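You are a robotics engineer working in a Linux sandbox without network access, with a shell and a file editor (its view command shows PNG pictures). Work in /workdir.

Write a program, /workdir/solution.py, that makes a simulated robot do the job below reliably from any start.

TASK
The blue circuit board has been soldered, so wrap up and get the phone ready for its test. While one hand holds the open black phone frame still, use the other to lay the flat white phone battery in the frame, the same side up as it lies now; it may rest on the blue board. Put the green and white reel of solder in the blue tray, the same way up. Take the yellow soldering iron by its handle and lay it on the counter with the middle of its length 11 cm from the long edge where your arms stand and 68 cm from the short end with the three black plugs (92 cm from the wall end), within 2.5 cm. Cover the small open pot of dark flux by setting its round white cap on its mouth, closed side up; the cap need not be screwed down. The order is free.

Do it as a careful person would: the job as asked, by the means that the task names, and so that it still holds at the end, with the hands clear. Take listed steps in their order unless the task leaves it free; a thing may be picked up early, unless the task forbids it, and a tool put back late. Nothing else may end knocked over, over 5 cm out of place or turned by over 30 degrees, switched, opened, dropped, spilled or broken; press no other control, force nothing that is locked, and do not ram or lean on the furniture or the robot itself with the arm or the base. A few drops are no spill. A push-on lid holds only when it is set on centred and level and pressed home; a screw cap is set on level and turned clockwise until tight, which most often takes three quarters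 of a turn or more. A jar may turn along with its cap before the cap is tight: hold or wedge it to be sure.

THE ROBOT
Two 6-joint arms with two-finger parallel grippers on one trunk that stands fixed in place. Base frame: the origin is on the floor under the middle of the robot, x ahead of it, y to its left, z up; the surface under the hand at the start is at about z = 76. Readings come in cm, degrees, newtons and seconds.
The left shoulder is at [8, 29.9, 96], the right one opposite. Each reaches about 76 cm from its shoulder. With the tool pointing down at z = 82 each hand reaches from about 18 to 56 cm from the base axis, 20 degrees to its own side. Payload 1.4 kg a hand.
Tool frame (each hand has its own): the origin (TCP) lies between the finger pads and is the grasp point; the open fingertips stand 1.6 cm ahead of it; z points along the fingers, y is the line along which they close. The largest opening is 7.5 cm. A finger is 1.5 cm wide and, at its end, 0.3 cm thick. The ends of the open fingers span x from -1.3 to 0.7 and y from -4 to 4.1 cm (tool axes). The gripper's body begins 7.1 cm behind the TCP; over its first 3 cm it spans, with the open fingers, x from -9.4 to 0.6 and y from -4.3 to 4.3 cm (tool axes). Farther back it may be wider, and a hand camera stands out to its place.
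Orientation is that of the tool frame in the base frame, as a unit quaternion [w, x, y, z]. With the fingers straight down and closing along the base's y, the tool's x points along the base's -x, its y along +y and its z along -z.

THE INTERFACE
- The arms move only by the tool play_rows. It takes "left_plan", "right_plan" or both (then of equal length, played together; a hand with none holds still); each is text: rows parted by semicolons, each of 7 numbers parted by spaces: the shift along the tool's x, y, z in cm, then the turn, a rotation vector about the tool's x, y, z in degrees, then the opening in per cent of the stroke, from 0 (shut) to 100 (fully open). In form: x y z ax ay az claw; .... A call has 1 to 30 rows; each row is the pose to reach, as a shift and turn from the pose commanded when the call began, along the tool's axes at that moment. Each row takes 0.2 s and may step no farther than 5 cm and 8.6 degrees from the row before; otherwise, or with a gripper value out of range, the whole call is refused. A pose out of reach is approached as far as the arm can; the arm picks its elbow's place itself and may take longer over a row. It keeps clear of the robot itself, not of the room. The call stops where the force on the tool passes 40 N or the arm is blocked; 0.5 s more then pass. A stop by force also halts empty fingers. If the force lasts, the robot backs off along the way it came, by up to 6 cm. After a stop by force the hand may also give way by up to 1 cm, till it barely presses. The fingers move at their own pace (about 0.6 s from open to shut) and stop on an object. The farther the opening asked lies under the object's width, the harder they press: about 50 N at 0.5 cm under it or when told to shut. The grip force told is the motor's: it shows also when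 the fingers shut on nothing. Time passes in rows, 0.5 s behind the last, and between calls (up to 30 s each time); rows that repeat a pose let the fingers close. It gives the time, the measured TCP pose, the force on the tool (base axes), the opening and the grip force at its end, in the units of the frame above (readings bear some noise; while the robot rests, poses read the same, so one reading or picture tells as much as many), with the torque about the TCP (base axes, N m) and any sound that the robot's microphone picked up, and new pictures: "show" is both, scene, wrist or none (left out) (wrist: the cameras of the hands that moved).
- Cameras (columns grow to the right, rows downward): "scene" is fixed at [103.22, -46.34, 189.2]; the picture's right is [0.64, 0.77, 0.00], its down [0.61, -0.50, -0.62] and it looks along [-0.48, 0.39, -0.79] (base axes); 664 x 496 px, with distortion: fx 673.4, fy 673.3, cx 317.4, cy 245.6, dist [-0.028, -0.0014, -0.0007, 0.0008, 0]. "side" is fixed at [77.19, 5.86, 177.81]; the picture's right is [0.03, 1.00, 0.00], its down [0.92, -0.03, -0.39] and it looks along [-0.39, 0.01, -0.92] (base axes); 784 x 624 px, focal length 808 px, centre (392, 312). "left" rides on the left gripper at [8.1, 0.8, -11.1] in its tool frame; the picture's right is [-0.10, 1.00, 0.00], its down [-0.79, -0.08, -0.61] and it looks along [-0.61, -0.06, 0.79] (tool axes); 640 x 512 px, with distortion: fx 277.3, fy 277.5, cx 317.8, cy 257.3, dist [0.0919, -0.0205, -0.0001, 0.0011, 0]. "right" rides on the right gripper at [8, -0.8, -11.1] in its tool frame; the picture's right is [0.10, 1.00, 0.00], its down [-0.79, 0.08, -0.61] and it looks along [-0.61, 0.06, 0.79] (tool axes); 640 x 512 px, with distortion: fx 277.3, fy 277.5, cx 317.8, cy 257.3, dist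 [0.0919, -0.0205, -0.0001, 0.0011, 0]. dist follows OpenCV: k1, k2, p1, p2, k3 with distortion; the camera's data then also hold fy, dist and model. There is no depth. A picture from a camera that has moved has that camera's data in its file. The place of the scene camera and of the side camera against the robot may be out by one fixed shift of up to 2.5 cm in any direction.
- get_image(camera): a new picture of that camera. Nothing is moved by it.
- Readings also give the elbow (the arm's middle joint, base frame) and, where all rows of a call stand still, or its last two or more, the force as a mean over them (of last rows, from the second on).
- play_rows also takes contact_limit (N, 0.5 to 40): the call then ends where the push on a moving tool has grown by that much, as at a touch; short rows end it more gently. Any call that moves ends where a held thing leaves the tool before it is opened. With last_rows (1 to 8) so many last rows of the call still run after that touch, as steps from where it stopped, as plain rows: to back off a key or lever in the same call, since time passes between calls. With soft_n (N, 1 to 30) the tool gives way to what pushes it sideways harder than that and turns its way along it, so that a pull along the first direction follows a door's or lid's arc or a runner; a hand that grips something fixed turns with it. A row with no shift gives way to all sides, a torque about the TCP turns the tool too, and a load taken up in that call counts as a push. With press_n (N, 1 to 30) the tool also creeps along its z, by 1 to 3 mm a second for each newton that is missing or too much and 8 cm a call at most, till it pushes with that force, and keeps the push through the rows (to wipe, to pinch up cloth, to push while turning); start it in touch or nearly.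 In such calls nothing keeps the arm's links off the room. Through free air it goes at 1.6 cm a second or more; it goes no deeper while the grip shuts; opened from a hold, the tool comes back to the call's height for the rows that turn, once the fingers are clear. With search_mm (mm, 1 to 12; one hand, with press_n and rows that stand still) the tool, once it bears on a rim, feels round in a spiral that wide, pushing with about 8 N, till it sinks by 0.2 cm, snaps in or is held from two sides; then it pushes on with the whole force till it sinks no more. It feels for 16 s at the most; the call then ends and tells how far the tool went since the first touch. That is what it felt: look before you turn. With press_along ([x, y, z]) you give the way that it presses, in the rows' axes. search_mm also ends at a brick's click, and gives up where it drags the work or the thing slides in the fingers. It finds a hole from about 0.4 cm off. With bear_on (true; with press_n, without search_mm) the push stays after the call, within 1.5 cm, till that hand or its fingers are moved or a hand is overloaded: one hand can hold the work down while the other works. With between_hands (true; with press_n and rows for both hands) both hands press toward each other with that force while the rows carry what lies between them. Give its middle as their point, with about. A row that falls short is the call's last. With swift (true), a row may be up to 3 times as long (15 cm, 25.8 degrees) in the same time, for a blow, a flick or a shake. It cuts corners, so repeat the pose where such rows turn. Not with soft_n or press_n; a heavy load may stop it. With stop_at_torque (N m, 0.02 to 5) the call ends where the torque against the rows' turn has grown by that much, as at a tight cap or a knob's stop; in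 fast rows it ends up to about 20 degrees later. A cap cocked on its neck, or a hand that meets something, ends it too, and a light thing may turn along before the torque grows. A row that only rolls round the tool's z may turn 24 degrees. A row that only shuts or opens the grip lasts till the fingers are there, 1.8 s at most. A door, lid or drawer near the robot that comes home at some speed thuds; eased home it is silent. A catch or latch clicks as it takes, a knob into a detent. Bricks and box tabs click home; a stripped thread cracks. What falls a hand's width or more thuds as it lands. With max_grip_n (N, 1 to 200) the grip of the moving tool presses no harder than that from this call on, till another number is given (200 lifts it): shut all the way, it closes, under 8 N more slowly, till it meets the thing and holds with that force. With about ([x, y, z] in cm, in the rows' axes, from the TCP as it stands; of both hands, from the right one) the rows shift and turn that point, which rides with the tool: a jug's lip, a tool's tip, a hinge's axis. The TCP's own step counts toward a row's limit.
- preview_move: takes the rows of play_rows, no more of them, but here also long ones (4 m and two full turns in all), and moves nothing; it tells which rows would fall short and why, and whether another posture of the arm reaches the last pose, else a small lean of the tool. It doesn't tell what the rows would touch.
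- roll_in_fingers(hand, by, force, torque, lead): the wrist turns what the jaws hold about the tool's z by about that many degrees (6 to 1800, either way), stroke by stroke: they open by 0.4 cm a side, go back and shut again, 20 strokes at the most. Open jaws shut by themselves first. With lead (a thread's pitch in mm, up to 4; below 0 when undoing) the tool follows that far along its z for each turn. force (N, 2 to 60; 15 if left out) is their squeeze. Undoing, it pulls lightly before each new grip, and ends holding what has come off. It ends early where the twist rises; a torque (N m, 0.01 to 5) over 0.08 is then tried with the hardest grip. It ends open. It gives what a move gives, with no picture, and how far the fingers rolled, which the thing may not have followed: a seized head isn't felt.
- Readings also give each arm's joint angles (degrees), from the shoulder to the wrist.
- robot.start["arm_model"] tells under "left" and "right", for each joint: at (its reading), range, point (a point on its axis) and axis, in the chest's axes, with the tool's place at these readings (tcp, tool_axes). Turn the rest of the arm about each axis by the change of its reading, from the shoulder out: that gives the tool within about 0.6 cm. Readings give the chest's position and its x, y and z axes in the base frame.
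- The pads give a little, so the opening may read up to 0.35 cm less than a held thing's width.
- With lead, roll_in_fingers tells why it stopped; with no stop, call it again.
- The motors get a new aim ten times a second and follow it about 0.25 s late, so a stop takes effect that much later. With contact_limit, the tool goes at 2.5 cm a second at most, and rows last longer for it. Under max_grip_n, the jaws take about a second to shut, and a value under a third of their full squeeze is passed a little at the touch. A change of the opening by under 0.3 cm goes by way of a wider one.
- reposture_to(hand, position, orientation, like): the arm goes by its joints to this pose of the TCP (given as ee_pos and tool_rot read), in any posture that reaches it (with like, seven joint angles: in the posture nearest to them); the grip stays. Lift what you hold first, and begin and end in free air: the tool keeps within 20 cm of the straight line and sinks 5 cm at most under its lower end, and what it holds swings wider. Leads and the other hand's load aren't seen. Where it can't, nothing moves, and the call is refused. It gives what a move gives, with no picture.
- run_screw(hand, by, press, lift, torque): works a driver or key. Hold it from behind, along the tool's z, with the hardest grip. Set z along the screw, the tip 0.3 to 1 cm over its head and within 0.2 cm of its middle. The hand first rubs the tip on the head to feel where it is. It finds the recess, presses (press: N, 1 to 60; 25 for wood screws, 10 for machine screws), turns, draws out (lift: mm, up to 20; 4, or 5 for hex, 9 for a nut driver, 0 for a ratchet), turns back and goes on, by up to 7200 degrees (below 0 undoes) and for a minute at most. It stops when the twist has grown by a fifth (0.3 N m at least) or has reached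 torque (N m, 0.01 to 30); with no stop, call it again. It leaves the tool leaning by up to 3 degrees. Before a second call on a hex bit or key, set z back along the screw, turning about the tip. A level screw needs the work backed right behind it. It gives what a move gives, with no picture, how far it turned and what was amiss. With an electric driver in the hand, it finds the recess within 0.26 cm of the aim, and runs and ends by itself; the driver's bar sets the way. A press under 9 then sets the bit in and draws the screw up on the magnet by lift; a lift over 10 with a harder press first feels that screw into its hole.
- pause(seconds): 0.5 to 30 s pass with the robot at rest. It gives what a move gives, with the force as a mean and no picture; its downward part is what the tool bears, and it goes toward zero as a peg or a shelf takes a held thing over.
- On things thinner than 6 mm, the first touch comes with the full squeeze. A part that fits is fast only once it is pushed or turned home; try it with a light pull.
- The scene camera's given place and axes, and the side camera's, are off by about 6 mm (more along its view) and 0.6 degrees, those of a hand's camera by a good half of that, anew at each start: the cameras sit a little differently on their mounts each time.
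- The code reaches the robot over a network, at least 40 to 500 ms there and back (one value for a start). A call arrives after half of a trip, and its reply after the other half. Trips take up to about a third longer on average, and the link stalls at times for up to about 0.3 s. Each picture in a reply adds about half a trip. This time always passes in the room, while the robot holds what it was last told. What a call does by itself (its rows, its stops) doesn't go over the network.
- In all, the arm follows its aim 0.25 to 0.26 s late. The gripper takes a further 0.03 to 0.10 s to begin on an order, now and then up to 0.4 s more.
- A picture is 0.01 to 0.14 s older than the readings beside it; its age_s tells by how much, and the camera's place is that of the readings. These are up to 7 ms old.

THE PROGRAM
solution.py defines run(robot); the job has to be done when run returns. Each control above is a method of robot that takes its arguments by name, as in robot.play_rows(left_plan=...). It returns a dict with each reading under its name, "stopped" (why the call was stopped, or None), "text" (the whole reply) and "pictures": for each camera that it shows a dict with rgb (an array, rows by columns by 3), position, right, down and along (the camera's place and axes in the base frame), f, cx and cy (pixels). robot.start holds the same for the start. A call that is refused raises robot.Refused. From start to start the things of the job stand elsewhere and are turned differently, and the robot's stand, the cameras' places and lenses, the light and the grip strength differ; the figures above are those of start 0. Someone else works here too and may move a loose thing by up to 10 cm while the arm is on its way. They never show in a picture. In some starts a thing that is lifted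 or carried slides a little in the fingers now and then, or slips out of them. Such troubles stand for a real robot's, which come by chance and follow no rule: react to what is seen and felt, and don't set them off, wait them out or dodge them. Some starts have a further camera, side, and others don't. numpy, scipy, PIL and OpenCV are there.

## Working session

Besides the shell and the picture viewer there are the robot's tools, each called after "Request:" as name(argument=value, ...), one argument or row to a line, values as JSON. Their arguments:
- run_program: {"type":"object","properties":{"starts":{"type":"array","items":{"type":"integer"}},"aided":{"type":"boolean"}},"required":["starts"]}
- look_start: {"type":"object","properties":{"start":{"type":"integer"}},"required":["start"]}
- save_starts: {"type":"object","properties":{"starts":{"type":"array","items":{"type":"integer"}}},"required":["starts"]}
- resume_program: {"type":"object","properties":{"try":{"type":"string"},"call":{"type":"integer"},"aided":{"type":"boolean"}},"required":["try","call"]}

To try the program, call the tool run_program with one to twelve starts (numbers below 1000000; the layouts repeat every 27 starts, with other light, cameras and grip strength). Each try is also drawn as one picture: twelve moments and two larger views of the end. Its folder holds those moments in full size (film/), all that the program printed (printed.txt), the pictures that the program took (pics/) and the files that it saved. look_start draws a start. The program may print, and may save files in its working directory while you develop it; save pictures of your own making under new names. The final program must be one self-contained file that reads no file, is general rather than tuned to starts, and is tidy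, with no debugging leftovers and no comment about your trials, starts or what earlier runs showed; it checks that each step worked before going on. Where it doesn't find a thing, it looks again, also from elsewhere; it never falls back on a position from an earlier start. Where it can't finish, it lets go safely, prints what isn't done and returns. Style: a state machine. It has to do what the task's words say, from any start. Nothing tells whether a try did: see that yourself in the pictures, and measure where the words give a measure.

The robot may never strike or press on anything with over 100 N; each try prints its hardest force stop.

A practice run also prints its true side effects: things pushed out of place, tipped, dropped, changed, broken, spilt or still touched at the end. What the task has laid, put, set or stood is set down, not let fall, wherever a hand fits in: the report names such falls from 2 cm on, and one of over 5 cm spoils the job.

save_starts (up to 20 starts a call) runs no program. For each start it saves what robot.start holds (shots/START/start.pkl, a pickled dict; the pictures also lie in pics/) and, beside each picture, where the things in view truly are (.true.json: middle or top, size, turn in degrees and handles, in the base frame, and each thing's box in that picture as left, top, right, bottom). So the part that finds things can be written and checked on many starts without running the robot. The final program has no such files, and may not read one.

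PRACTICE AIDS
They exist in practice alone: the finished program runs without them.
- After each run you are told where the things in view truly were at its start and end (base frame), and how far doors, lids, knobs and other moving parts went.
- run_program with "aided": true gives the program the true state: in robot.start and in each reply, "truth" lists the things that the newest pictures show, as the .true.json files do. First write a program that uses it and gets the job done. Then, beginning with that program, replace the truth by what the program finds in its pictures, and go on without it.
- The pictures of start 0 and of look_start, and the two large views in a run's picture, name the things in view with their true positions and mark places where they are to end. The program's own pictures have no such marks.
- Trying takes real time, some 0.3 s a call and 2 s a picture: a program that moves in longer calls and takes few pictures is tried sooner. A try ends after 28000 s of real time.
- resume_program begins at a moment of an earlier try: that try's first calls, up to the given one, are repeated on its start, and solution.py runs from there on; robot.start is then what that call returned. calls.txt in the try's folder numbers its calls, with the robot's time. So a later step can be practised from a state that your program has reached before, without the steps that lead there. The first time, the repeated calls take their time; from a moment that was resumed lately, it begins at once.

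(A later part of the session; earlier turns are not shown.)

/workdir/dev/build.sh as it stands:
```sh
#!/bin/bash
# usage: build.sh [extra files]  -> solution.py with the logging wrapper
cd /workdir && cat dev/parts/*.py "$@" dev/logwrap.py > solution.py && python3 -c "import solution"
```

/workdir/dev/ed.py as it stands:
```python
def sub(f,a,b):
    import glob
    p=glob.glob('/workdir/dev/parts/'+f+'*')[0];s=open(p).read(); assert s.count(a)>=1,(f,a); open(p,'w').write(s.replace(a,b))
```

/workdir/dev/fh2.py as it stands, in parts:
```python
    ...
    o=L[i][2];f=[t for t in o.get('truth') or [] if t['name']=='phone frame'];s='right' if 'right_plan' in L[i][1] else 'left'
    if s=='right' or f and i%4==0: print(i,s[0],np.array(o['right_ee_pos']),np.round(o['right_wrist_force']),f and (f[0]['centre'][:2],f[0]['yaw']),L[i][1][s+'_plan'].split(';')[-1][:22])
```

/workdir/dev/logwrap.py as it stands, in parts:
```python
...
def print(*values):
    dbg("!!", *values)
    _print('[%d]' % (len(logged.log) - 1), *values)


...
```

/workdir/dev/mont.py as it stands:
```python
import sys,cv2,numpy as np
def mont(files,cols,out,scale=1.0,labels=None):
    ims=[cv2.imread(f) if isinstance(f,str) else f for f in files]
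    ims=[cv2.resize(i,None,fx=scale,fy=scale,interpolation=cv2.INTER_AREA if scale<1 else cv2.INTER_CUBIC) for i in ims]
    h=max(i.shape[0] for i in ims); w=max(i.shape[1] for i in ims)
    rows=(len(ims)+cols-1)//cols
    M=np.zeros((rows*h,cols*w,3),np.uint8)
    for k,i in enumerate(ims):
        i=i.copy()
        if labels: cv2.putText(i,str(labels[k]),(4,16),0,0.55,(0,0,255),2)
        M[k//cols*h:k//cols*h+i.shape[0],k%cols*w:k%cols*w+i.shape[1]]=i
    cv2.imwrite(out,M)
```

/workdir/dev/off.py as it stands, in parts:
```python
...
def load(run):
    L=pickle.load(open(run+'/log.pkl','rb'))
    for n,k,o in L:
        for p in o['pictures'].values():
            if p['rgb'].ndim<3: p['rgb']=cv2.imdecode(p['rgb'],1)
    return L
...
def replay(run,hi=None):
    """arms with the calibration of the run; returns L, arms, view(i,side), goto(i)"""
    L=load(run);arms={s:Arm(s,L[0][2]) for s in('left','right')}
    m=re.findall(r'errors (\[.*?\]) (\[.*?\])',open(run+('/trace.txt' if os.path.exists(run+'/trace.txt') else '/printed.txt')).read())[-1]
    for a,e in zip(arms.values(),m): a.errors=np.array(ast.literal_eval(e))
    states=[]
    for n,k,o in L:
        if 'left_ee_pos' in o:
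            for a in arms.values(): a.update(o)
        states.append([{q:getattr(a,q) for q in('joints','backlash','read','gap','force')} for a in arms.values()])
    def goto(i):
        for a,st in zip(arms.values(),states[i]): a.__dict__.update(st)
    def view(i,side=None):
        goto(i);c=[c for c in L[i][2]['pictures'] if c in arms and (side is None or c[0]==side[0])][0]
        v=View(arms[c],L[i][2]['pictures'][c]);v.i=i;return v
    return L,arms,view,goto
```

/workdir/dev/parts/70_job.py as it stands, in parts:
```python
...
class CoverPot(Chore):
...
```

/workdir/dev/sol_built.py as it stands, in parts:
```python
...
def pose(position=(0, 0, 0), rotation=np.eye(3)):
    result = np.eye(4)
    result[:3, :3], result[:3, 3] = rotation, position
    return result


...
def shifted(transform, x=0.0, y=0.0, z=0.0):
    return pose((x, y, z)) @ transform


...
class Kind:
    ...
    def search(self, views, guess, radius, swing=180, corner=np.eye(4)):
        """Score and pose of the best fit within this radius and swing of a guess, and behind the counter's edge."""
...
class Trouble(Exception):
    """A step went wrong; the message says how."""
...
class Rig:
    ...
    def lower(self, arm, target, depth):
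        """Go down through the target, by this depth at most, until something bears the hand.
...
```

Request:
resume_program(
  try="027_start1014",
  call=108,
)

```text
start 1014: the program ran to its end; ended at 172 s after 0 calls; force stops 1, the hardest at 40 N; side effects: solder reel is still touched; picture: runs/034_start1014/film.png
truly, at the start (base frame, cm): phone frame middle [49.5, 13.5, 76.3], turned -92.0 degrees; white phone battery middle [44.6, 26.9, 76.5], turned -73.0 degrees; solder reel middle [45.8, -34.9, 77.5], turned 5.0 degrees; blue parts tray top [45.5, -17.0, 76.3], turned -90.0 degrees; yellow soldering iron middle [58.3, 5.1, 77.1], turned 121.0 degrees; repair counter top [54.0, 18.0, 76.0], turned -90.0 degrees; white flux pot cap middle [44.8, 39.0, 76.5], turned -90.0 degrees; small flux pot middle [59.6, 30.6, 78.3], turned 148.0 degrees; blue parts tray middle [45.5, -17.0, 76.8], turned -90.0 degrees; blue circuit board middle [50.1, 14.9, 76.4], turned -94.0 degrees; yellow cord middle [46.9, 34.0, 76.7]; tiny port board middle [54.3, 16.3, 76.1], turned -90.0 degrees; metal shield plate middle [55.2, -12.5, 76.5], turned -128.0 degrees; black speaker module middle [58.5, 21.8, 76.2], turned -77.0 degrees; glass screen guard middle [56.7, -12.0, 76.1], turned -151.0 degrees; black back cover middle [57.4, -12.1, 76.3], turned -128.0 degrees
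truly, at the end (base frame, cm): phone frame middle [49.5, 13.5, 76.3], turned -92.0 degrees; white phone battery middle [44.6, 26.9, 76.5], turned -73.0 degrees; solder reel middle [45.9, -18.0, 77.9], turned 5.0 degrees; blue parts tray top [45.5, -17.0, 76.3], turned -90.0 degrees; yellow soldering iron middle [51.0, -3.9, 77.1], turned -170.0 degrees; repair counter top [54.0, 18.0, 76.0], turned -90.0 degrees; white flux pot cap middle [44.8, 39.0, 76.5], turned -90.0 degrees; small flux pot middle [59.6, 30.6, 78.3], turned 148.0 degrees; blue parts tray middle [45.5, -17.0, 76.8], turned -90.0 degrees; metal shield plate middle [55.2, -12.5, 76.5], turned -128.0 degrees; glass screen guard middle [56.7, -12.0, 76.1], turned -151.0 degrees; black back cover middle [57.4, -12.1, 76.3], turned -128.0 degrees; white wall charger middle [62.0, -17.7, 77.1], turned -105.0 degrees; steel pry rod middle [60.8, -25.5, 76.3], turned -108.0 degrees; yellow cord middle [47.5, 34.8, 76.7]; striped tape roll middle [68.5, -17.8, 76.9], turned -90.0 degrees
truly, parts that move: warmer key slides from 0 (shut) to 2 (open) mm: -0 at the start, -0 to -0 on the way, -0 at the end
None [36.39, 33.42, 97.12] 7.5 [-0.3, 0.4, -1.2]
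```

Request:
resume_program(
  try="027_start1014",
  call=172,
)

```text
start 1014: the program ran to its end; ended at 261 s after 0 calls; force stops 0; side effects: phone frame is still touched; battery is still touched; picture: runs/035_start1014/film.png
truly, at the start (base frame, cm): phone frame middle [49.5, 13.5, 76.3], turned -92.0 degrees; white phone battery middle [44.6, 26.9, 76.5], turned -73.0 degrees; solder reel middle [45.8, -34.9, 77.5], turned 5.0 degrees; blue parts tray top [45.5, -17.0, 76.3], turned -90.0 degrees; yellow soldering iron middle [58.3, 5.1, 77.1], turned 121.0 degrees; repair counter top [54.0, 18.0, 76.0], turned -90.0 degrees; white flux pot cap middle [44.8, 39.0, 76.5], turned -90.0 degrees; small flux pot middle [59.6, 30.6, 78.3], turned 148.0 degrees; blue parts tray middle [45.5, -17.0, 76.8], turned -90.0 degrees; blue circuit board middle [50.1, 14.9, 76.4], turned -94.0 degrees; yellow cord middle [46.9, 34.0, 76.7]; tiny port board middle [54.3, 16.3, 76.1], turned -90.0 degrees; metal shield plate middle [55.2, -12.5, 76.5], turned -128.0 degrees; black speaker module middle [58.5, 21.8, 76.2], turned -77.0 degrees; glass screen guard middle [56.7, -12.0, 76.1], turned -151.0 degrees; black back cover middle [57.4, -12.1, 76.3], turned -128.0 degrees
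truly, at the end (base frame, cm): phone frame middle [49.7, 13.9, 76.3], turned -91.0 degrees; white phone battery middle [50.4, 14.9, 76.9], turned -92.0 degrees; solder reel middle [45.9, -18.0, 77.9], turned 5.0 degrees; blue parts tray top [45.5, -17.0, 76.3], turned -90.0 degrees; yellow soldering iron middle [51.0, -3.9, 77.1], turned -170.0 degrees; repair counter top [54.0, 18.0, 76.0], turned -90.0 degrees; white flux pot cap middle [44.8, 39.0, 76.5], turned -90.0 degrees; small flux pot middle [59.6, 30.6, 78.3], turned 148.0 degrees; blue circuit board middle [50.5, 15.2, 76.4], turned -94.0 degrees; tiny port board middle [54.4, 16.3, 76.1], turned -90.0 degrees; black speaker module middle [58.5, 21.8, 76.2], turned -77.0 degrees; burnt brown sponge middle [62.0, 19.1, 77.0]; green charging board middle [60.2, 23.7, 76.1], turned -58.0 degrees; brass wool middle [66.2, 19.1, 78.5], turned -88.0 degrees; grey iron stand middle [67.6, 19.3, 79.9], turned -88.0 degrees; silver precision screwdriver middle [67.9, 6.0, 76.5], turned -72.0 degrees
truly, parts that move: warmer key slides from 0 (shut) to 2 (open) mm: -0 at the start, -0 to -0 on the way, -0 at the end
None [49.52, 14.68, 78.45] 6.2 [-1.4, 1.6, 4.5]
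```

```bash
cd /workdir && cat > solution.py <<'E'
def run(robot):
    s = robot.start
    print(s["text"][:700].replace("\n", " | "))
    print([s["right_" + k] for k in ("ee_pos", "wrist_force", "finger_gap", "grasp_force")])
E
python3 - <<'E'
import sys; sys.path.insert(0,'dev')
from off import *
for run in ['runs/028_start1014','runs/028_start1017']+sorted(glob.glob('runs/025_start*')):
    tr=open(run+'/trace.txt').read()
    m=list(re.finditer(r'\[(\d+)\] set_down reel(.*?)\[(\d+)\]    height (\S+)',tr,re.S))[-1]
    b=int(m[3]); L=pickle.load(open(run+'/log.pkl','rb'))
    print(run[5:],m[4],*[(L[i][2]['right_wrist_force'],L[i][2]['right_finger_gap']) for i in (b,b+1)], np.subtract(L[b+1][2]['right_ee_pos'],L[b][2]['right_ee_pos']))
E
```

```text
028_start1014 0.10 ([-4.4, -2.9, 3.4], 5.37) ([-0.6, 0.4, 0.4], 6.56) [0.   0.04 0.05]
028_start1017 0.09 ([-2.0, 0.1, 2.6], 5.31) ([-0.3, 0.2, 0.3], 6.49) [0.   0.05 0.04]
025_start200 -0.12 ([-6.3, -2.3, 4.0], 5.14) ([-0.3, 0.2, 0.4], 6.34) [ 0.04 -0.01  0.08]
025_start201 0.33 ([-2.0, -0.8, 4.8], 5.1) ([0.2, -0.2, -0.5], 6.35) [0.01 0.04 0.07]
025_start202 -0.01 ([-3.9, -1.9, 4.8], 5.37) ([0.9, -0.4, 0.2], 6.57) [0.   0.01 0.03]
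025_start203 0.10 ([5.2, 1.6, 3.1], 5.35) ([0.5, 0.6, 2.5], 6.56) [-0.17 -0.02 -0.18]
025_start204 0.13 ([-0.1, 0.5, 3.3], 5.37) ([-0.1, -0.2, 0.0], 6.56) [-0.01 -0.04  0.04]
025_start205 -0.02 ([-0.9, -0.3, 3.2], 5.27) ([-0.5, 1.0, 1.0], 6.44) [0.   0.05 0.04]
025_start206 0.04 ([-3.2, -1.3, 5.1], 5.32) ([0.3, 0.2, 0.4], 6.51) [-0.02  0.05  0.08]
025_start207 0.09 ([-3.8, -1.4, 3.7], 5.31) ([-2.7, -1.7, 2.2], 6.54) [-0.12  0.   -0.36]
025_start208 0.14 ([0.4, -0.2, 3.4], 5.35) ([0.6, -0.4, -0.2], 6.56) [0.01 0.   0.03]
025_start209 -0.07 ([-6.9, -2.4, 5.1], 5.35) ([-2.9, -0.9, 2.0], 6.52) [-0.08 -0.08 -0.32]
025_start210 -0.07 ([-4.6, -2.8, 3.9], 5.31) ([-1.2, -1.6, 1.7], 6.52) [-0.11 -0.04 -0.52]
025_start211 0.12 ([-0.1, 0.6, 7.5], 5.31) ([1.1, 0.1, 2.9], 6.5) [ 0.23  0.07 -0.36]
```

Request:
resume_program(
  try="027_start1014",
  call=108,
)

```text
start 1014: the program ran to its end; ended at 172 s after 0 calls; force stops 0; side effects: solder reel is still touched; picture: runs/036_start1014/film.png
truly, at the start (base frame, cm): phone frame middle [49.5, 13.5, 76.3], turned -92.0 degrees; white phone battery middle [44.6, 26.9, 76.5], turned -73.0 degrees; solder reel middle [45.8, -34.9, 77.5], turned 5.0 degrees; blue parts tray top [45.5, -17.0, 76.3], turned -90.0 degrees; yellow soldering iron middle [58.3, 5.1, 77.1], turned 121.0 degrees; repair counter top [54.0, 18.0, 76.0], turned -90.0 degrees; white flux pot cap middle [44.8, 39.0, 76.5], turned -90.0 degrees; small flux pot middle [59.6, 30.6, 78.3], turned 148.0 degrees; blue parts tray middle [45.5, -17.0, 76.8], turned -90.0 degrees; blue circuit board middle [50.1, 14.9, 76.4], turned -94.0 degrees; yellow cord middle [46.9, 34.0, 76.7]; tiny port board middle [54.3, 16.3, 76.1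], turned -90.0 degrees; metal shield plate middle [55.2, -12.5, 76.5], turned -128.0 degrees; black speaker module middle [58.5, 21.8, 76.2], turned -77.0 degrees; glass screen guard middle [56.7, -12.0, 76.1], turned -151.0 degrees; black back cover middle [57.4, -12.1, 76.3], turned -128.0 degrees
truly, at the end (base frame, cm): phone frame middle [49.5, 13.5, 76.3], turned -92.0 degrees; white phone battery middle [44.6, 26.9, 76.5], turned -73.0 degrees; solder reel middle [45.9, -18.0, 77.9], turned 5.0 degrees; blue parts tray top [45.5, -17.0, 76.3], turned -90.0 degrees; yellow soldering iron middle [51.0, -3.9, 77.1], turned -170.0 degrees; repair counter top [54.0, 18.0, 76.0], turned -90.0 degrees; white flux pot cap middle [44.8, 39.0, 76.5], turned -90.0 degrees; small flux pot middle [59.6, 30.6, 78.3], turned 148.0 degrees; blue parts tray middle [45.5, -17.0, 76.8], turned -90.0 degrees; metal shield plate middle [55.2, -12.5, 76.5], turned -128.0 degrees; glass screen guard middle [56.7, -12.0, 76.1], turned -151.0 degrees; black back cover middle [57.4, -12.1, 76.3], turned -128.0 degrees; white wall charger middle [62.0, -17.7, 77.1], turned -105.0 degrees; steel pry rod middle [60.8, -25.5, 76.3], turned -108.0 degrees; yellow cord middle [47.5, 34.8, 76.7]; striped tape roll middle [68.5, -17.8, 76.9], turned -90.0 degrees
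time: 171.4 | left_ee_pos: [36.39, 33.42, 97.12] | left_tool_rot: [0.013, -0.014, 1.0, -0.008] | left_wrist_force: [-0.3, 0.4, -1.2] | left_wrist_torque: [0.0, -0.06, 0.03] | left_finger_gap: 7.5 | left_grasp_force: 0.0 | left_joint angles: [-6.3, 15.7, 0.0, 88.5, 74.4, 88.9, -4.7] | left_elbow: [14.98, 30.97, 121.53] | right_ee_pos: [45.41, -16.42, 79.62] | right_tool_rot: [0.253, 0.114, 0.96, -0.032] | right_wrist_force: [0.4, 0.4, 1.0] | right_wrist_torque: [-0.04, 0.06, -0.08] | right_finger_gap: 5.36 | right_grasp_force: 15.9 | right_joint angles: [22.7, 30.4, 0.0, 112.0, 13.1, 107.1, 32.4] | right_elbow: [20.26, -24.21, 118.88] | right joints allow a turn about the tool's z of: [80.0, -160.0] | chest position: [0.0, 0.0,
[[45.41, -16.42, 79.62], [0.4, 0.4, 1.0], 5.36, 15.9]
```

```bash
cd /workdir && cat > solution.py <<'E'
def run(robot):
    print(robot.start["text"][690:].replace("\n", " | "), robot.start.get("stopped"))
E
python3 - <<'E'
import sys; sys.path.insert(0,'dev')
from ed import sub
sub('70','''        height = rig.lower(arm, self.seat @ pose((0, 0.18, 0)), -0.6)
''','''        on_rim = shifted(self.seat @ pose((0, 0.18, 0)), z=POT.height - CoverPot.SEAT)
        height = rig.lower(arm, on_rim, -0.25)  # not pressed on: the hand would spring as it lets go
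''')
sub('70','''        if height > 1.3:
            raise Trouble("the cap did not''','''        if height > 0.8:
            raise Trouble("the cap did not''')
E
grep -n -A12 'def cover' dev/parts/70_job.py
```

```text
480:    def cover(self):
481-        """The cap fits closely, so it is laid on the rim a little to one side, from where a finger slides it home."""
482-        rig, arm, self.seat, self.low_side = self.rig, self.chore.arm, self.put, 1
483-        on_rim = shifted(self.seat @ pose((0, 0.18, 0)), z=POT.height - CoverPot.SEAT)
484-        height = rig.lower(arm, on_rim, -0.25)  # not pressed on: the hand would spring as it lets go
485-        dbg("   height", height, (np.linalg.inv(self.seat) @ arm.tool)[:3, 3])  # DBG
486-        self.check_load()
487-        if height > 0.8:
488-            raise Trouble("the cap did not come down to the pot")
489-        rig.grip(arm, self.plan.width + 0.5)
490-        self.places[CAP], self.in_hand = self.plan.goal, None
491-        return self.nudge
492-
```

Request:
resume_program(
  try="027_start1014",
  call=108,
)

```text
start 1014: the program ran to its end; ended at 172 s after 0 calls; force stops 0; side effects: solder reel is still touched; picture: runs/037_start1014/film.png
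truly, at the start (base frame, cm): phone frame middle [49.5, 13.5, 76.3], turned -92.0 degrees; white phone battery middle [44.6, 26.9, 76.5], turned -73.0 degrees; solder reel middle [45.8, -34.9, 77.5], turned 5.0 degrees; blue parts tray top [45.5, -17.0, 76.3], turned -90.0 degrees; yellow soldering iron middle [58.3, 5.1, 77.1], turned 121.0 degrees; repair counter top [54.0, 18.0, 76.0], turned -90.0 degrees; white flux pot cap middle [44.8, 39.0, 76.5], turned -90.0 degrees; small flux pot middle [59.6, 30.6, 78.3], turned 148.0 degrees; blue parts tray middle [45.5, -17.0, 76.8], turned -90.0 degrees; blue circuit board middle [50.1, 14.9, 76.4], turned -94.0 degrees; yellow cord middle [46.9, 34.0, 76.7]; tiny port board middle [54.3, 16.3, 76.1], turned -90.0 degrees; metal shield plate middle [55.2, -12.5, 76.5], turned -128.0 degrees; black speaker module middle [58.5, 21.8, 76.2], turned -77.0 degrees; glass screen guard middle [56.7, -12.0, 76.1], turned -151.0 degrees; black back cover middle [57.4, -12.1, 76.3], turned -128.0 degrees
truly, at the end (base frame, cm): phone frame middle [49.5, 13.5, 76.3], turned -92.0 degrees; white phone battery middle [44.6, 26.9, 76.5], turned -73.0 degrees; solder reel middle [45.9, -18.0, 77.9], turned 5.0 degrees; blue parts tray top [45.5, -17.0, 76.3], turned -90.0 degrees; yellow soldering iron middle [51.0, -3.9, 77.1], turned -170.0 degrees; repair counter top [54.0, 18.0, 76.0], turned -90.0 degrees; white flux pot cap middle [44.8, 39.0, 76.5], turned -90.0 degrees; small flux pot middle [59.6, 30.6, 78.3], turned 148.0 degrees; blue parts tray middle [45.5, -17.0, 76.8], turned -90.0 degrees; metal shield plate middle [55.2, -12.5, 76.5], turned -128.0 degrees; glass screen guard middle [56.7, -12.0, 76.1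], turned -151.0 degrees; black back cover middle [57.4, -12.1, 76.3], turned -128.0 degrees; white wall charger middle [62.0, -17.7, 77.1], turned -105.0 degrees; steel pry rod middle [60.8, -25.5, 76.3], turned -108.0 degrees; yellow cord middle [47.5, 34.8, 76.7]; striped tape roll middle [68.5, -17.8, 76.9], turned -90.0 degrees
[0.0, 0.0, 96.01] | chest axes: [[1.0, 0.0, 0.0], [0.0, 1.0, 0.0], [0.0, 0.0, 1.0]] | stops so far: 1, the hardest at 40 N None
```

```bash
cd /workdir && cat > solution.py <<'E'
def run(robot):
    s = robot.start
    print(s["text"][:120].replace("\n", " | "), "...", s["text"][-90:].replace("\n", " | "), s.get("stopped"))
    for side in ("left_", "right_"):
        print([s[side + k] for k in ("ee_pos", "wrist_force", "finger_gap", "grasp_force")])
E
awk 'NR>1{d=$2-p; if ($1>=55 && $1<=112) printf "%s:%.1f ",$1,d} {p=$2}' runs/027_start1014/calls.txt
```

```text
55:0.8 56:0.8 57:0.8 58:0.9 59:0.8 60:0.8 61:0.9 62:0.8 63:0.8 64:1.2 65:0.9 66:0.8 67:0.8 68:1.6 69:2.3 70:1.0 71:1.5 72:0.8 73:5.6 74:2.4 75:0.8 76:1.6 77:0.8 78:2.7 79:0.8 80:1.6 81:0.8 82:2.6 83:1.1 84:0.8 85:1.3 86:0.8 87:0.8 88:0.8 89:0.9 90:0.9 91:0.9 92:2.6 93:0.8 94:1.0 95:1.3 96:0.8 97:1.1 98:2.2 99:0.8 100:0.9 101:0.9 102:1.3 103:1.3 104:1.2 105:0.8 106:1.3 107:0.8 108:1.6 109:1.9 110:0.8 111:0.8 112:0.9 
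```

Request:
resume_program(
  try="027_start1014",
  call=64,
)

```text
start 1014: the program ran to its end; ended at 113 s after 0 calls; force stops 1, the hardest at 40 N; side effects: none; picture: runs/038_start1014/film.png
truly, at the start (base frame, cm): phone frame middle [49.5, 13.5, 76.3], turned -92.0 degrees; white phone battery middle [44.6, 26.9, 76.5], turned -73.0 degrees; solder reel middle [45.8, -34.9, 77.5], turned 5.0 degrees; blue parts tray top [45.5, -17.0, 76.3], turned -90.0 degrees; yellow soldering iron middle [58.3, 5.1, 77.1], turned 121.0 degrees; repair counter top [54.0, 18.0, 76.0], turned -90.0 degrees; white flux pot cap middle [44.8, 39.0, 76.5], turned -90.0 degrees; small flux pot middle [59.6, 30.6, 78.3], turned 148.0 degrees; blue parts tray middle [45.5, -17.0, 76.8], turned -90.0 degrees; blue circuit board middle [50.1, 14.9, 76.4], turned -94.0 degrees; yellow cord middle [46.9, 34.0, 76.7]; tiny port board middle [54.3, 16.3, 76.1], turned -90.0 degrees; metal shield plate middle [55.2, -12.5, 76.5], turned -128.0 degrees; black speaker module middle [58.5, 21.8, 76.2], turned -77.0 degrees; glass screen guard middle [56.7, -12.0, 76.1], turned -151.0 degrees; black back cover middle [57.4, -12.1, 76.3], turned -128.0 degrees
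truly, at the end (base frame, cm): phone frame middle [49.5, 13.5, 76.3], turned -92.0 degrees; white phone battery middle [44.6, 26.9, 76.5], turned -73.0 degrees; solder reel middle [45.8, -34.9, 77.5], turned 5.0 degrees; blue parts tray top [45.5, -17.0, 76.3], turned -90.0 degrees; yellow soldering iron middle [51.0, -3.9, 77.1], turned -170.0 degrees; repair counter top [54.0, 18.0, 76.0], turned -90.0 degrees; white flux pot cap middle [44.8, 39.0, 76.5], turned -90.0 degrees; small flux pot middle [59.6, 30.6, 78.3], turned 148.0 degrees; metal shield plate middle [55.2, -12.5, 76.5], turned -128.0 degrees; glass screen guard middle [56.7, -12.0, 76.1], turned -151.0 degrees; black back cover middle [57.4, -12.1, 76.3], turned -128.0 degrees; blue parts tray middle [45.5, -17.0, 76.8], turned -90.0 degrees; white wall charger middle [62.0, -17.7, 77.1], turned -105.0 degrees; blue circuit board middle [50.1, 14.9, 76.4], turned -94.0 degrees; silver precision screwdriver middle [67.9, 6.0, 76.5], turned -72.0 degrees; tiny port board middle [54.3, 16.3, 76.1], turned -90.0 degrees
time: 113.0 | left_ee_pos: [51.17, -4.28, 78.05] | left_tool_rot: [0.273, -0.1, 0.957, 0.006] | left_wrist_force: [1.0, 0.2, 0 ... : [[1.0, 0.0, 0.0], [0.0, 1.0, 0.0], [0.0, 0.0, 1.0]] | stops so far: 1, the hardest at 40 N None
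[[51.17, -4.28, 78.05], [1.0, 0.2, 0.1], 3.31, 0.1]
[[35.74, -34.27, 96.82], [0.2, -0.7, 0.2], 7.51, 0.0]
```

Request:
resume_program(
  try="027_start1014",
  call=62,
)

```text
start 1014: the program ran to its end; ended at 111 s after 0 calls; force stops 0; side effects: iron is still touched; picture: runs/039_start1014/film.png
truly, at the start (base frame, cm): phone frame middle [49.5, 13.5, 76.3], turned -92.0 degrees; white phone battery middle [44.6, 26.9, 76.5], turned -73.0 degrees; solder reel middle [45.8, -34.9, 77.5], turned 5.0 degrees; blue parts tray top [45.5, -17.0, 76.3], turned -90.0 degrees; yellow soldering iron middle [58.3, 5.1, 77.1], turned 121.0 degrees; repair counter top [54.0, 18.0, 76.0], turned -90.0 degrees; white flux pot cap middle [44.8, 39.0, 76.5], turned -90.0 degrees; small flux pot middle [59.6, 30.6, 78.3], turned 148.0 degrees; blue parts tray middle [45.5, -17.0, 76.8], turned -90.0 degrees; blue circuit board middle [50.1, 14.9, 76.4], turned -94.0 degrees; yellow cord middle [46.9, 34.0, 76.7]; tiny port board middle [54.3, 16.3, 76.1], turned -90.0 degrees; metal shield plate middle [55.2, -12.5, 76.5], turned -128.0 degrees; black speaker module middle [58.5, 21.8, 76.2], turned -77.0 degrees; glass screen guard middle [56.7, -12.0, 76.1], turned -151.0 degrees; black back cover middle [57.4, -12.1, 76.3], turned -128.0 degrees
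truly, at the end (base frame, cm): phone frame middle [49.5, 13.5, 76.3], turned -92.0 degrees; white phone battery middle [44.6, 26.9, 76.5], turned -73.0 degrees; solder reel middle [45.8, -34.9, 77.5], turned 5.0 degrees; blue parts tray top [45.5, -17.0, 76.3], turned -90.0 degrees; yellow soldering iron middle [51.1, -4.0, 77.1], turned -170.0 degrees; repair counter top [54.0, 18.0, 76.0], turned -90.0 degrees; white flux pot cap middle [44.8, 39.0, 76.5], turned -90.0 degrees; small flux pot middle [59.6, 30.6, 78.3], turned 148.0 degrees; metal shield plate middle [55.2, -12.5, 76.5], turned -128.0 degrees; glass screen guard middle [56.7, -12.0, 76.1], turned -151.0 degrees; black back cover middle [57.4, -12.1, 76.3], turned -128.0 degrees; blue parts tray middle [45.5, -17.0, 76.8], turned -90.0 degrees; white wall charger middle [62.0, -17.7, 77.1], turned -105.0 degrees; blue circuit board middle [50.1, 14.9, 76.4], turned -94.0 degrees; silver precision screwdriver middle [67.9, 6.0, 76.5], turned -72.0 degrees; tiny port board middle [54.3, 16.3, 76.1], turned -90.0 degrees
time: 111.0 | left_ee_pos: [51.1, -4.23, 78.06] | left_tool_rot: [0.271, -0.1, 0.957, 0.006] | left_wrist_force: [-2.6, 1.7, 8 ... [-0.02, 0.0, 96.01] | chest axes: [[1.0, 0.0, 0.0002], [0.0, 1.0, 0.0], [-0.0002, 0.0, 1.0]] None
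[[51.1, -4.23, 78.06], [-2.6, 1.7, 8.6], 2.1, 30.6]
[[35.74, -34.26, 96.85], [1.7, -0.9, 0.7], 7.51, 0.0]
```

```bash
cd /workdir && python3 - <<'E'
import sys; sys.path.insert(0,'dev')
from off import *
for run in ['runs/028_start1014','runs/028_start1017']+sorted(glob.glob('runs/025_start*'))+sorted(glob.glob('runs/023_start*')):
    tr=open(run+'/trace.txt').read()
    m=list(re.finditer(r'\[(\d+)\] set_down iron(.*?)\[(\d+)\]    height (\S+)',tr,re.S))[-1]
    a,b=int(m[1]),int(m[3]); L=pickle.load(open(run+'/log.pkl','rb'))
    t=[t['tilt'] for t in L[a][2]['truth'] if 'soldering iron' in t['name']]
    print(run[5:].replace('start',''),b-a,t,m[4],'%.0f'%max(np.linalg.norm(L[i][2]['left_wrist_force']) for i in range(a,b+2)),'all: %.0f'%max(np.linalg.norm(o[s+'_wrist_force']) for n,k,o in L for s in('left','right')),end=' ; ')
E
```

```text
028_1014 9 [5] 0.53 13 all: 14 ; 028_1017 10 [14] 0.25 13 all: 14 ; 025_200 10 [20] 0.54 9 all: 14 ; 025_201 10 [2] 0.13 12 all: 17 ; 025_202 9 [1] 0.22 12 all: 14 ; 025_203 8 [5] 0.42 16 all: 17 ; 025_204 8 [1] 0.25 8 all: 15 ; 025_205 13 [2] 0.01 12 all: 16 ; 025_206 10 [1] 0.13 12 all: 14 ; 025_207 10 [15] 0.40 8 all: 15 ; 025_208 9 [1] 0.20 7 all: 14 ; 025_209 8 [16] 0.26 14 all: 16 ; 025_210 11 [2] 0.14 11 all: 15 ; 025_211 9 [1] 0.31 8 all: 14 ; 023_103 9 [1] 0.27 9 all: 14 ; 023_106 11 [2] 0.15 14 all: 14 ; 023_111 8 [6] 0.33 10 all: 14 ; 023_112 8 [1] 0.22 10 all: 17 ; 023_116 10 [6] 0.06 12 all: 16 ; 023_120 9 [2] 0.27 12 all: 16 ; 023_130 12 [5] 0.44 11 all: 14 ; 023_135 9 [4] 0.49 9 all: 15 ; 023_157 11 [1] 0.16 6 all: 14 ; 023_34 9 [1] 0.12 10 all: 14 ; 023_38 9 [20] 0.47 12 all: 16 ; 023_39 9 [2] 0.15 16 all: 18 ; 
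```

```bash
cd /workdir && mkdir -p dev/bak/b19 && cp dev/parts/* dev/bak/b19/ && dev/build.sh
```

```text
(no output)
```

Request:
run_program(
  starts=[1017,37,38,120,200,32],
  aided=true,
)

```text
start 1017: the program ran to its end; ended at 412 s after 253 calls; force stops 0; side effects: none; picture: runs/040_start1017/film.png
truly, at the start (base frame, cm): phone frame middle [54.5, 13.5, 76.3], turned -92.0 degrees; white phone battery middle [49.1, 26.6, 76.3], turned 85.0 degrees; solder reel middle [51.2, -43.0, 77.5], turned -22.0 degrees; blue parts tray top [50.5, -17.0, 76.3], turned -90.0 degrees; yellow soldering iron middle [63.3, 5.1, 77.1], turned 121.0 degrees; repair counter top [59.0, 18.0, 76.0], turned -90.0 degrees; white flux pot cap middle [49.8, 39.0, 76.5], turned -90.0 degrees; small flux pot middle [60.4, 27.6, 78.3], turned 177.0 degrees; blue circuit board middle [55.1, 14.9, 76.4], turned -94.0 degrees; blue parts tray middle [50.5, -17.0, 76.8], turned -90.0 degrees; yellow cord middle [51.9, 34.0, 76.7]; tiny port board middle [59.3, 16.3, 76.1], turned -90.0 degrees; metal shield plate middle [60.2, -12.5, 76.5], turned -128.0 degrees; black speaker module middle [63.5, 21.8, 76.2], turned -77.0 degrees; glass screen guard middle [61.7, -12.0, 76.1], turned -151.0 degrees; black back cover middle [62.4, -12.1, 76.3], turned -128.0 degrees
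truly, at the end (base frame, cm): phone frame middle [54.8, 13.8, 76.3], turned -91.0 degrees; white phone battery middle [55.1, 15.2, 76.7], turned 88.0 degrees; solder reel middle [50.7, -18.1, 77.9], turned -1.0 degrees; blue parts tray top [50.5, -17.0, 76.3], turned -90.0 degrees; yellow soldering iron middle [56.2, -4.1, 77.1], turned -167.0 degrees; repair counter top [59.0, 18.0, 76.0], turned -90.0 degrees; white flux pot cap middle [60.4, 27.4, 80.7], turned -86.0 degrees; small flux pot middle [60.4, 27.4, 78.3], turned 177.0 degrees; yellow cord middle [52.5, 34.9, 76.7]; green precision screwdriver middle [58.0, 38.2, 76.6], turned -25.0 degrees; blue parts tray middle [50.5, -17.0, 76.8], turned -90.0 degrees; burnt flux crumb middle [58.2, 28.2, 76.1], turned -90.0 degrees; cream cord middle [56.6, 47.5, 77.4]; black usb plug middle [50.9, 54.2, 76.3], turned 116.0 degrees; long black lead middle [60.5, 42.5, 76.8]; blue circuit board middle [55.4, 15.4, 76.4], turned -94.0 degrees
truly, parts that move: warmer key slides from 0 (shut) to 2 (open) mm: -0 at the start, -0 to -0 on the way, -0 at the end; top steel drawer slides from 0 (shut) to 465 (open) mm: 0 at the start, 0 to 0 on the way, 0 at the end

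start 37: the program ran to its end; ended at 521 s after 316 calls; force stops 0; side effects: none; picture: runs/040_start37/film.png
truly, at the start (base frame, cm): phone frame middle [54.5, 13.5, 76.3], turned -92.0 degrees; white phone battery middle [50.2, 27.2, 76.5], turned 53.0 degrees; solder reel middle [58.3, -43.2, 77.5], turned -157.0 degrees; blue parts tray top [50.5, -17.0, 76.3], turned -90.0 degrees; yellow soldering iron middle [63.3, 5.1, 77.1], turned 121.0 degrees; repair counter top [59.0, 18.0, 76.0], turned -90.0 degrees; white flux pot cap middle [49.8, 39.0, 76.5], turned -90.0 degrees; small flux pot middle [63.6, 28.8, 78.3], turned 115.0 degrees; blue parts tray middle [50.5, -17.0, 76.8], turned -90.0 degrees; blue circuit board middle [55.1, 14.9, 76.4], turned -94.0 degrees; yellow cord middle [51.9, 34.0, 76.7]; tiny port board middle [59.3, 16.3, 76.1], turned -90.0 degrees; metal shield plate middle [60.2, -12.5, 76.5], turned -128.0 degrees; black speaker module middle [63.5, 21.8, 76.2], turned -77.0 degrees; green precision screwdriver middle [58.0, 38.2, 76.6], turned -25.0 degrees; glass screen guard middle [61.7, -12.0, 76.1], turned -151.0 degrees
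truly, at the end (base frame, cm): phone frame middle [54.8, 13.8, 76.3], turned -91.0 degrees; white phone battery middle [54.6, 15.1, 76.7], turned -94.0 degrees; solder reel middle [50.1, -15.5, 77.9], turned -152.0 degrees; blue parts tray top [50.5, -17.0, 76.3], turned -90.0 degrees; yellow soldering iron middle [56.2, -4.0, 77.1], turned -175.0 degrees; repair counter top [59.0, 18.0, 76.0], turned -90.0 degrees; white flux pot cap middle [69.2, 28.2, 77.1], turned -109.0 degrees; small flux pot middle [63.9, 28.8, 78.3], turned 115.0 degrees; yellow cord middle [52.5, 34.6, 76.7]; green precision screwdriver middle [58.0, 38.2, 76.6], turned -25.0 degrees; blue parts tray middle [50.5, -17.0, 76.8], turned -90.0 degrees; burnt flux crumb middle [58.2, 28.2, 76.1], turned -90.0 degrees; cream cord middle [56.6, 47.5, 77.4]; black usb plug middle [50.9, 54.2, 76.3], turned 116.0 degrees; long black lead middle [60.5, 42.5, 76.8]; grey adapter middle [61.8, 46.6, 78.8], turned -106.0 degrees
truly, parts that move: warmer key slides from 0 (shut) to 2 (open) mm: -0 at the start, -0 to -0 on the way, -0 at the end; top steel drawer slides from 0 (shut) to 465 (open) mm: 0 at the start, 0 to 0 on the way, 0 at the end
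[316] Not done: cover the flux pot with its cap

start 38: the program ran to its end; ended at 427 s after 275 calls; force stops 0; side effects: none; picture: runs/040_start38/film.png
truly, at the start (base frame, cm): phone frame middle [54.5, 13.5, 76.3], turned -92.0 degrees; white phone battery middle [52.1, 28.0, 76.3], turned -166.0 degrees; solder reel middle [59.9, -42.1, 77.5], turned 33.0 degrees; blue parts tray top [50.5, -17.0, 76.3], turned -90.0 degrees; yellow soldering iron middle [63.3, 5.1, 77.1], turned 121.0 degrees; repair counter top [59.0, 18.0, 76.0], turned -90.0 degrees; white flux pot cap middle [49.8, 39.0, 76.5], turned -90.0 degrees; small flux pot middle [61.6, 28.2, 78.3], turned 33.0 degrees; blue parts tray middle [50.5, -17.0, 76.8], turned -90.0 degrees; blue circuit board middle [55.1, 14.9, 76.4], turned -94.0 degrees; yellow cord middle [51.9, 34.0, 76.7]; tiny port board middle [59.3, 16.3, 76.1], turned -90.0 degrees; metal shield plate middle [60.2, -12.5, 76.5], turned -128.0 degrees; glass screen guard middle [61.7, -12.0, 76.1], turned -151.0 degrees; black speaker module middle [63.5, 21.8, 76.2], turned -77.0 degrees; black back cover middle [62.4, -12.1, 76.3], turned -128.0 degrees
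truly, at the end (base frame, cm): phone frame middle [54.4, 13.8, 76.3], turned -89.0 degrees; white phone battery middle [54.3, 14.9, 76.7], turned 90.0 degrees; solder reel middle [51.7, -18.0, 77.9], turned 22.0 degrees; blue parts tray top [50.5, -17.0, 76.3], turned -90.0 degrees; yellow soldering iron middle [56.6, -3.3, 77.1], turned -172.0 degrees; repair counter top [59.0, 18.0, 76.0], turned -90.0 degrees; white flux pot cap middle [61.5, 27.8, 80.7], turned -90.0 degrees; small flux pot middle [61.5, 27.8, 78.3], turned 33.0 degrees; yellow cord middle [52.7, 34.8, 76.7]; green precision screwdriver middle [58.0, 38.2, 76.6], turned -25.0 degrees; blue parts tray middle [50.5, -17.0, 76.8], turned -90.0 degrees; burnt flux crumb middle [58.2, 28.2, 76.1], turned -90.0 degrees; cream cord middle [56.6, 47.5, 77.4]; black usb plug middle [50.9, 54.2, 76.3], turned 116.0 degrees; long black lead middle [60.5, 42.5, 76.8]; blue circuit board middle [54.9, 15.2, 76.4], turned -92.0 degrees
truly, parts that move: warmer key slides from 0 (shut) to 2 (open) mm: -0 at the start, -0 to -0 on the way, -0 at the end
[76] approach: the reel is no longer where it was

start 120: the program ran to its end; ended at 383 s after 249 calls; force stops 0; side effects: none; picture: runs/040_start120/film.png
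truly, at the start (base frame, cm): phone frame middle [54.5, 13.5, 76.3], turned -92.0 degrees; white phone battery middle [51.2, 28.0, 76.3], turned 29.0 degrees; solder reel middle [51.1, -34.5, 77.5], turned -146.0 degrees; blue parts tray top [50.5, -17.0, 76.3], turned -90.0 degrees; yellow soldering iron middle [63.3, 5.1, 77.1], turned 121.0 degrees; repair counter top [59.0, 18.0, 76.0], turned -90.0 degrees; white flux pot cap middle [49.8, 39.0, 76.5], turned -90.0 degrees; small flux pot middle [62.2, 29.6, 78.3], turned 43.0 degrees; yellow cord middle [51.9, 34.0, 76.7]; blue circuit board middle [55.1, 14.9, 76.4], turned -94.0 degrees; blue parts tray middle [50.5, -17.0, 76.8], turned -90.0 degrees; tiny port board middle [59.3, 16.4, 76.1], turned -90.0 degrees; green precision screwdriver middle [58.0, 38.2, 76.6], turned -25.0 degrees; black speaker module middle [63.5, 21.8, 76.2], turned -77.0 degrees; green charging board middle [65.2, 23.7, 76.1], turned -58.0 degrees; cream cord middle [56.6, 47.5, 77.4]
truly, at the end (base frame, cm): phone frame middle [54.6, 13.7, 76.3], turned -89.0 degrees; white phone battery middle [54.7, 15.1, 76.7], turned -90.0 degrees; solder reel middle [50.3, -15.6, 77.9], turned -145.0 degrees; blue parts tray top [50.5, -17.0, 76.3], turned -90.0 degrees; yellow soldering iron middle [56.7, -3.9, 77.1], turned -172.0 degrees; repair counter top [59.0, 18.0, 76.0], turned -90.0 degrees; white flux pot cap middle [62.2, 29.5, 80.7], turned -79.0 degrees; small flux pot middle [62.2, 29.5, 78.3], turned 44.0 degrees; yellow cord middle [52.7, 34.7, 76.7]; green precision screwdriver middle [58.0, 38.2, 76.6], turned -25.0 degrees; burnt flux crumb middle [58.2, 28.2, 76.1], turned -90.0 degrees; blue parts tray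 middle [50.5, -17.0, 76.8], turned -90.0 degrees; cream cord middle [56.6, 47.5, 77.4]; long black lead middle [60.5, 42.5, 76.8]; black usb plug middle [50.9, 54.2, 76.3], turned 116.0 degrees; grey adapter middle [61.8, 46.6, 78.8], turned -106.0 degrees
truly, parts that move: warmer key slides from 0 (shut) to 2 (open) mm: -0 at the start, -0 to -0 on the way, -0 at the end

start 200: the program ran to its end; ended at 394 s after 257 calls; force stops 0; side effects: none; picture: runs/040_start200/film.png
truly, at the start (base frame, cm): phone frame middle [54.5, 13.5, 76.3], turned -92.0 degrees; white phone battery middle [52.1, 28.0, 76.3], turned -166.0 degrees; solder reel middle [59.9, -42.1, 77.5], turned 33.0 degrees; blue parts tray top [50.5, -17.0, 76.3], turned -90.0 degrees; yellow soldering iron middle [63.3, 5.1, 77.1], turned 121.0 degrees; repair counter top [59.0, 18.0, 76.0], turned -90.0 degrees; white flux pot cap middle [49.8, 39.0, 76.5], turned -90.0 degrees; small flux pot middle [61.6, 28.2, 78.3], turned 33.0 degrees; blue parts tray middle [50.5, -17.0, 76.8], turned -90.0 degrees; blue circuit board middle [55.1, 14.9, 76.4], turned -94.0 degrees; yellow cord middle [51.9, 34.0, 76.7]; tiny port board middle [59.3, 16.3, 76.1], turned -90.0 degrees; metal shield plate middle [60.2, -12.5, 76.5], turned -128.0 degrees; black speaker module middle [63.5, 21.8, 76.2], turned -77.0 degrees; glass screen guard middle [61.7, -12.0, 76.1], turned -151.0 degrees; black back cover middle [62.4, -12.1, 76.3], turned -128.0 degrees
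truly, at the end (base frame, cm): phone frame middle [54.7, 13.9, 76.3], turned -90.0 degrees; white phone battery middle [54.2, 14.9, 76.7], turned 90.0 degrees; solder reel middle [51.6, -17.7, 77.9], turned 34.0 degrees; blue parts tray top [50.5, -17.0, 76.3], turned -90.0 degrees; yellow soldering iron middle [56.2, -3.2, 77.1], turned -176.0 degrees; repair counter top [59.0, 18.0, 76.0], turned -90.0 degrees; white flux pot cap middle [61.6, 28.0, 80.7], turned -62.0 degrees; small flux pot middle [61.6, 28.0, 78.3], turned 33.0 degrees; yellow cord middle [52.6, 34.7, 76.7]; green precision screwdriver middle [58.0, 38.2, 76.6], turned -25.0 degrees; blue parts tray middle [50.5, -17.0, 76.8], turned -90.0 degrees; cream cord middle [56.6, 47.5, 77.4]; burnt flux crumb middle [58.2, 28.2, 76.1], turned -90.0 degrees; black usb plug middle [50.9, 54.2, 76.3], turned 116.0 degrees; long black lead middle [60.5, 42.5, 76.8]; grey adapter middle [61.8, 46.6, 78.8], turned -106.0 degrees
truly, parts that move: warmer key slides from 0 (shut) to 2 (open) mm: -0 at the start, -0 to -0 on the way, -0 at the end; top steel drawer slides from 0 (shut) to 465 (open) mm: 0 at the start, 0 to 0 on the way, 0 at the end

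start 32: the program ran to its end; ended at 462 s after 267 calls; force stops 0; side effects: none; picture: runs/040_start32/film.png
truly, at the start (base frame, cm): phone frame middle [49.5, 18.5, 76.3], turned -92.0 degrees; white phone battery middle [45.3, 33.1, 76.3], turned 168.0 degrees; solder reel middle [51.7, -26.3, 77.5], turned -91.0 degrees; blue parts tray top [45.5, -12.0, 76.3], turned -90.0 degrees; yellow soldering iron middle [58.3, 10.1, 77.1], turned 121.0 degrees; repair counter top [54.0, 23.0, 76.0], turned -90.0 degrees; white flux pot cap middle [44.8, 44.0, 76.5], turned -90.0 degrees; small flux pot middle [50.6, 35.4, 78.3], turned -8.0 degrees; yellow cord middle [46.9, 39.0, 76.7]; blue circuit board middle [50.1, 19.9, 76.4], turned -94.0 degrees; blue parts tray middle [45.5, -12.0, 76.8], turned -90.0 degrees; tiny port board middle [54.3, 21.3, 76.1], turned -90.0 degrees; green precision screwdriver middle [53.0, 43.2, 76.6], turned -25.0 degrees; black speaker module middle [58.5, 26.8, 76.2], turned -77.0 degrees; green charging board middle [60.2, 28.7, 76.1], turned -58.0 degrees; metal shield plate middle [55.2, -7.5, 76.5], turned -128.0 degrees
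truly, at the end (base frame, cm): phone frame middle [49.5, 18.9, 76.3], turned -89.0 degrees; white phone battery middle [49.4, 19.7, 76.7], turned 89.0 degrees; solder reel middle [44.8, -11.4, 77.9], turned -97.0 degrees; blue parts tray top [45.5, -12.0, 76.3], turned -90.0 degrees; yellow soldering iron middle [51.4, 1.6, 77.1], turned -174.0 degrees; repair counter top [54.0, 23.0, 76.0], turned -90.0 degrees; white flux pot cap middle [50.6, 35.3, 80.7], turned -90.0 degrees; small flux pot middle [50.6, 35.3, 78.3], turned -8.0 degrees; yellow cord middle [47.5, 39.8, 76.7]; burnt flux crumb middle [53.2, 33.2, 76.1], turned -90.0 degrees; green precision screwdriver middle [53.0, 43.2, 76.6], turned -25.0 degrees; blue circuit board middle [50.3, 20.3, 76.4], turned -93.0 degrees; tiny port board middle [54.4, 21.4, 76.1], turned -91.0 degrees; black speaker module middle [58.5, 26.8, 76.2], turned -77.0 degrees; long black lead middle [55.5, 47.5, 76.8]; cream cord middle [51.6, 52.5, 77.4]
truly, parts that move: warmer key slides from 0 (shut) to 2 (open) mm: -0 at the start, -0 to -0 on the way, -0 at the end
[70] approach: the reel is no longer where it was
```

```bash
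cd /workdir; grep -A60 'carry cap' runs/040_start37/trace.txt | head -50 | cut -c1-110; python3 - <<'E'
import sys; sys.path.insert(0,'dev')
from off import *
run='runs/040_start37';L=load(run);tr=open(run+'/trace.txt').read()
a=int(re.search(r'\[(\d+)\] cover cap',tr)[1])
for i in range(a,a+24):
    o=L[i][2]; print(i,o['left_ee_pos'],o['left_finger_gap'],o['left_wrist_force'],[(t['centre'],t['tilt']) for t in o.get('truth') or [] if 'flux pot' in t['name']] if o['pictures'] else '', 'thud' if 'thud' in o['text'] else '')
E
```

```text
[210] carry cap
[212]    here 0.48 0.48
[212]    confirm pot 0.48 [0.12 0.11] 0
[212] cover cap
[213]       lower [-0.04  0.09  3.1 ] lag 0.00 ang 0.40
[214]       lower [ 0.17 -0.02  2.55] lag 0.45 ang 0.15
[215]       lower [-0.03 -0.    1.46] lag 0.00 ang 0.28
[216]       lower [ 0.03 -0.06  1.17] lag 0.00 ang 0.23
[217]       lower [ 0.02 -0.07  0.8 ] lag 0.00 ang 0.06
[218]       lower [-0.05 -0.08  0.56] lag 0.00 ang 0.06
[219]       lower [-0.06 -0.06  0.36] lag 0.00 ang 0.06
[220]       lower [ 0.1  -0.04  0.33] lag 0.26 ang 0.34
[221]       lower [ 0.25 -0.1   0.31] lag 0.55 ang 0.82
[222]       lower [ 0.34 -0.12  0.28] lag 0.81 ang 1.07
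[222]    height 0.28 [-0.7   0.06 -0.47]
[223] nudge cap
[224]    nudge [0.22 0.1  0.05]
[227]       rise [-0.18  0.01 -0.01]
[228]       rise [-0.08  0.09  0.25]
[229]       rise [-0.09  0.09  0.47]
[230]       rise [-0.1   0.02  0.55]
[231]       rise [-0.09  0.01  4.39]
[231] locate cap
[235]    find pot 0.59 [64.49 28.2  76.29] 0.00
[235]    find pot 0.59 [64.49 28.2  76.29] 0.00
[235]    find pot 0.59 [64.49 28.2  76.29] 0.00
[235]    find cap 0.21 [65.21 35.06 76.02] 0.02
[235]    find cap 0.04 [58.71 22.75 75.99] -0.15
[235] survey cap
[253]    find pot 0.53 [64.61 28.09 76.02] -0.00
[253]    find cap 0.21 [66.77 24.85 76.04] -0.08
[253]    find cap 0.21 [66.77 24.85 76.04] -0.08
[253] choose cap
[254] locate cap
[258]    find pot 0.47 [64.52 28.18 76.19] -0.00
[258]    find pot 0.47 [64.52 28.18 76.19] -0.00
[258]    find pot 0.47 [64.52 28.18 76.19] -0.00
[258]    find cap 0.26 [65.38 35.17 75.99] 0.15
[258]    find cap 0.03 [60.31 23.   75.99] 0.01
[258] survey cap
[276]    find pot 0.45 [64.63 28.07 76.02] 0.00
[276]    find cap 0.20 [65.43 34.64 75.93] 0.06
[276]    find cap 0.20 [65.43 34.64 75.93] 0.06
[276] choose cap
[277] locate cap
[281]    find pot 0.43 [64.52 28.06 76.1 ] 0.00
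[281]    find pot 0.43 [64.52 28.06 76.1 ] 0.00
[281]    find pot 0.43 [64.52 28.06 76.09] 0.00
[281]    find cap 0.24 [65.06 34.52 76.04] -0.05
[281]    find cap 0.04 [59.41 22.91 76.01] 0.15
212 [63.8, 28.68, 85.86] 3.36 [-8.5, 0.4, -0.2] [([64.3, 28.8, 85.0], 2), ([63.6, 28.8, 78.3], 0)] 
213 [63.36, 28.78, 84.85] 3.36 [-10.3, 1.1, -0.5]  
214 [63.63, 28.67, 84.32] 3.36 [-3.4, 0.7, 0.8]  
215 [63.43, 28.65, 83.23] 3.36 [-3.1, -0.1, 1.3]  
216 [63.5, 28.69, 82.94] 3.36 [1.5, -0.2, 0.8]  
217 [63.49, 28.79, 82.57] 3.36 [6.1, -0.3, 0.6]  
218 [63.43, 28.77, 82.33] 3.36 [2.8, -0.4, 1.3]  
219 [63.42, 28.79, 82.13] 3.36 [-1.3, 0.3, 0.5]  
220 [63.58, 28.81, 82.09] 3.36 [-0.7, 0.8, 1.6]  
221 [63.73, 28.84, 82.07] 3.36 [-5.2, 0.1, 3.2]  
222 [63.82, 28.82, 82.03] 3.36 [-4.0, 0.5, 2.2]  
223 [63.48, 28.79, 81.32] 3.95 [-2.3, -0.3, 0.8]  
224 [63.28, 28.85, 81.09] 5.88 [-4.6, 1.2, 0.6]  
225 [63.27, 28.82, 81.05] 3.49 [-2.9, 0.3, 0.3]  
226 [63.27, 28.84, 81.05] 4.66 [-2.3, -0.6, 0.2]  
227 [63.05, 28.85, 81.03] 4.66 [-8.0, 0.8, 0.3]  
228 [63.15, 28.8, 81.29] 4.66 [-3.8, -0.2, -1.2]  
229 [63.13, 28.8, 81.51] 4.66 [-0.4, 0.1, -1.5]  
230 [63.17, 28.73, 81.61] 4.66 [5.7, -0.5, -1.4]  
231 [63.11, 28.74, 85.43] 4.66 [-7.4, 1.1, -2.3]  
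232 [56.34, 34.88, 91.09] 7.49 [11.0, 0.0, 1.9]  
233 [56.33, 34.88, 91.07] 7.49 [6.6, -0.3, 0.0] [([69.2, 28.2, 77.1], 156), ([63.9, 28.8, 78.3], 0)] 
234 [55.35, 23.03, 91.06] 7.49 [-1.2, 0.3, -0.4]  
235 [55.34, 22.98, 91.09] 7.49 [-2.0, 0.0, -0.7] [([69.2, 28.2, 77.1], 156), ([63.9, 28.8, 78.3], 0)] 
```

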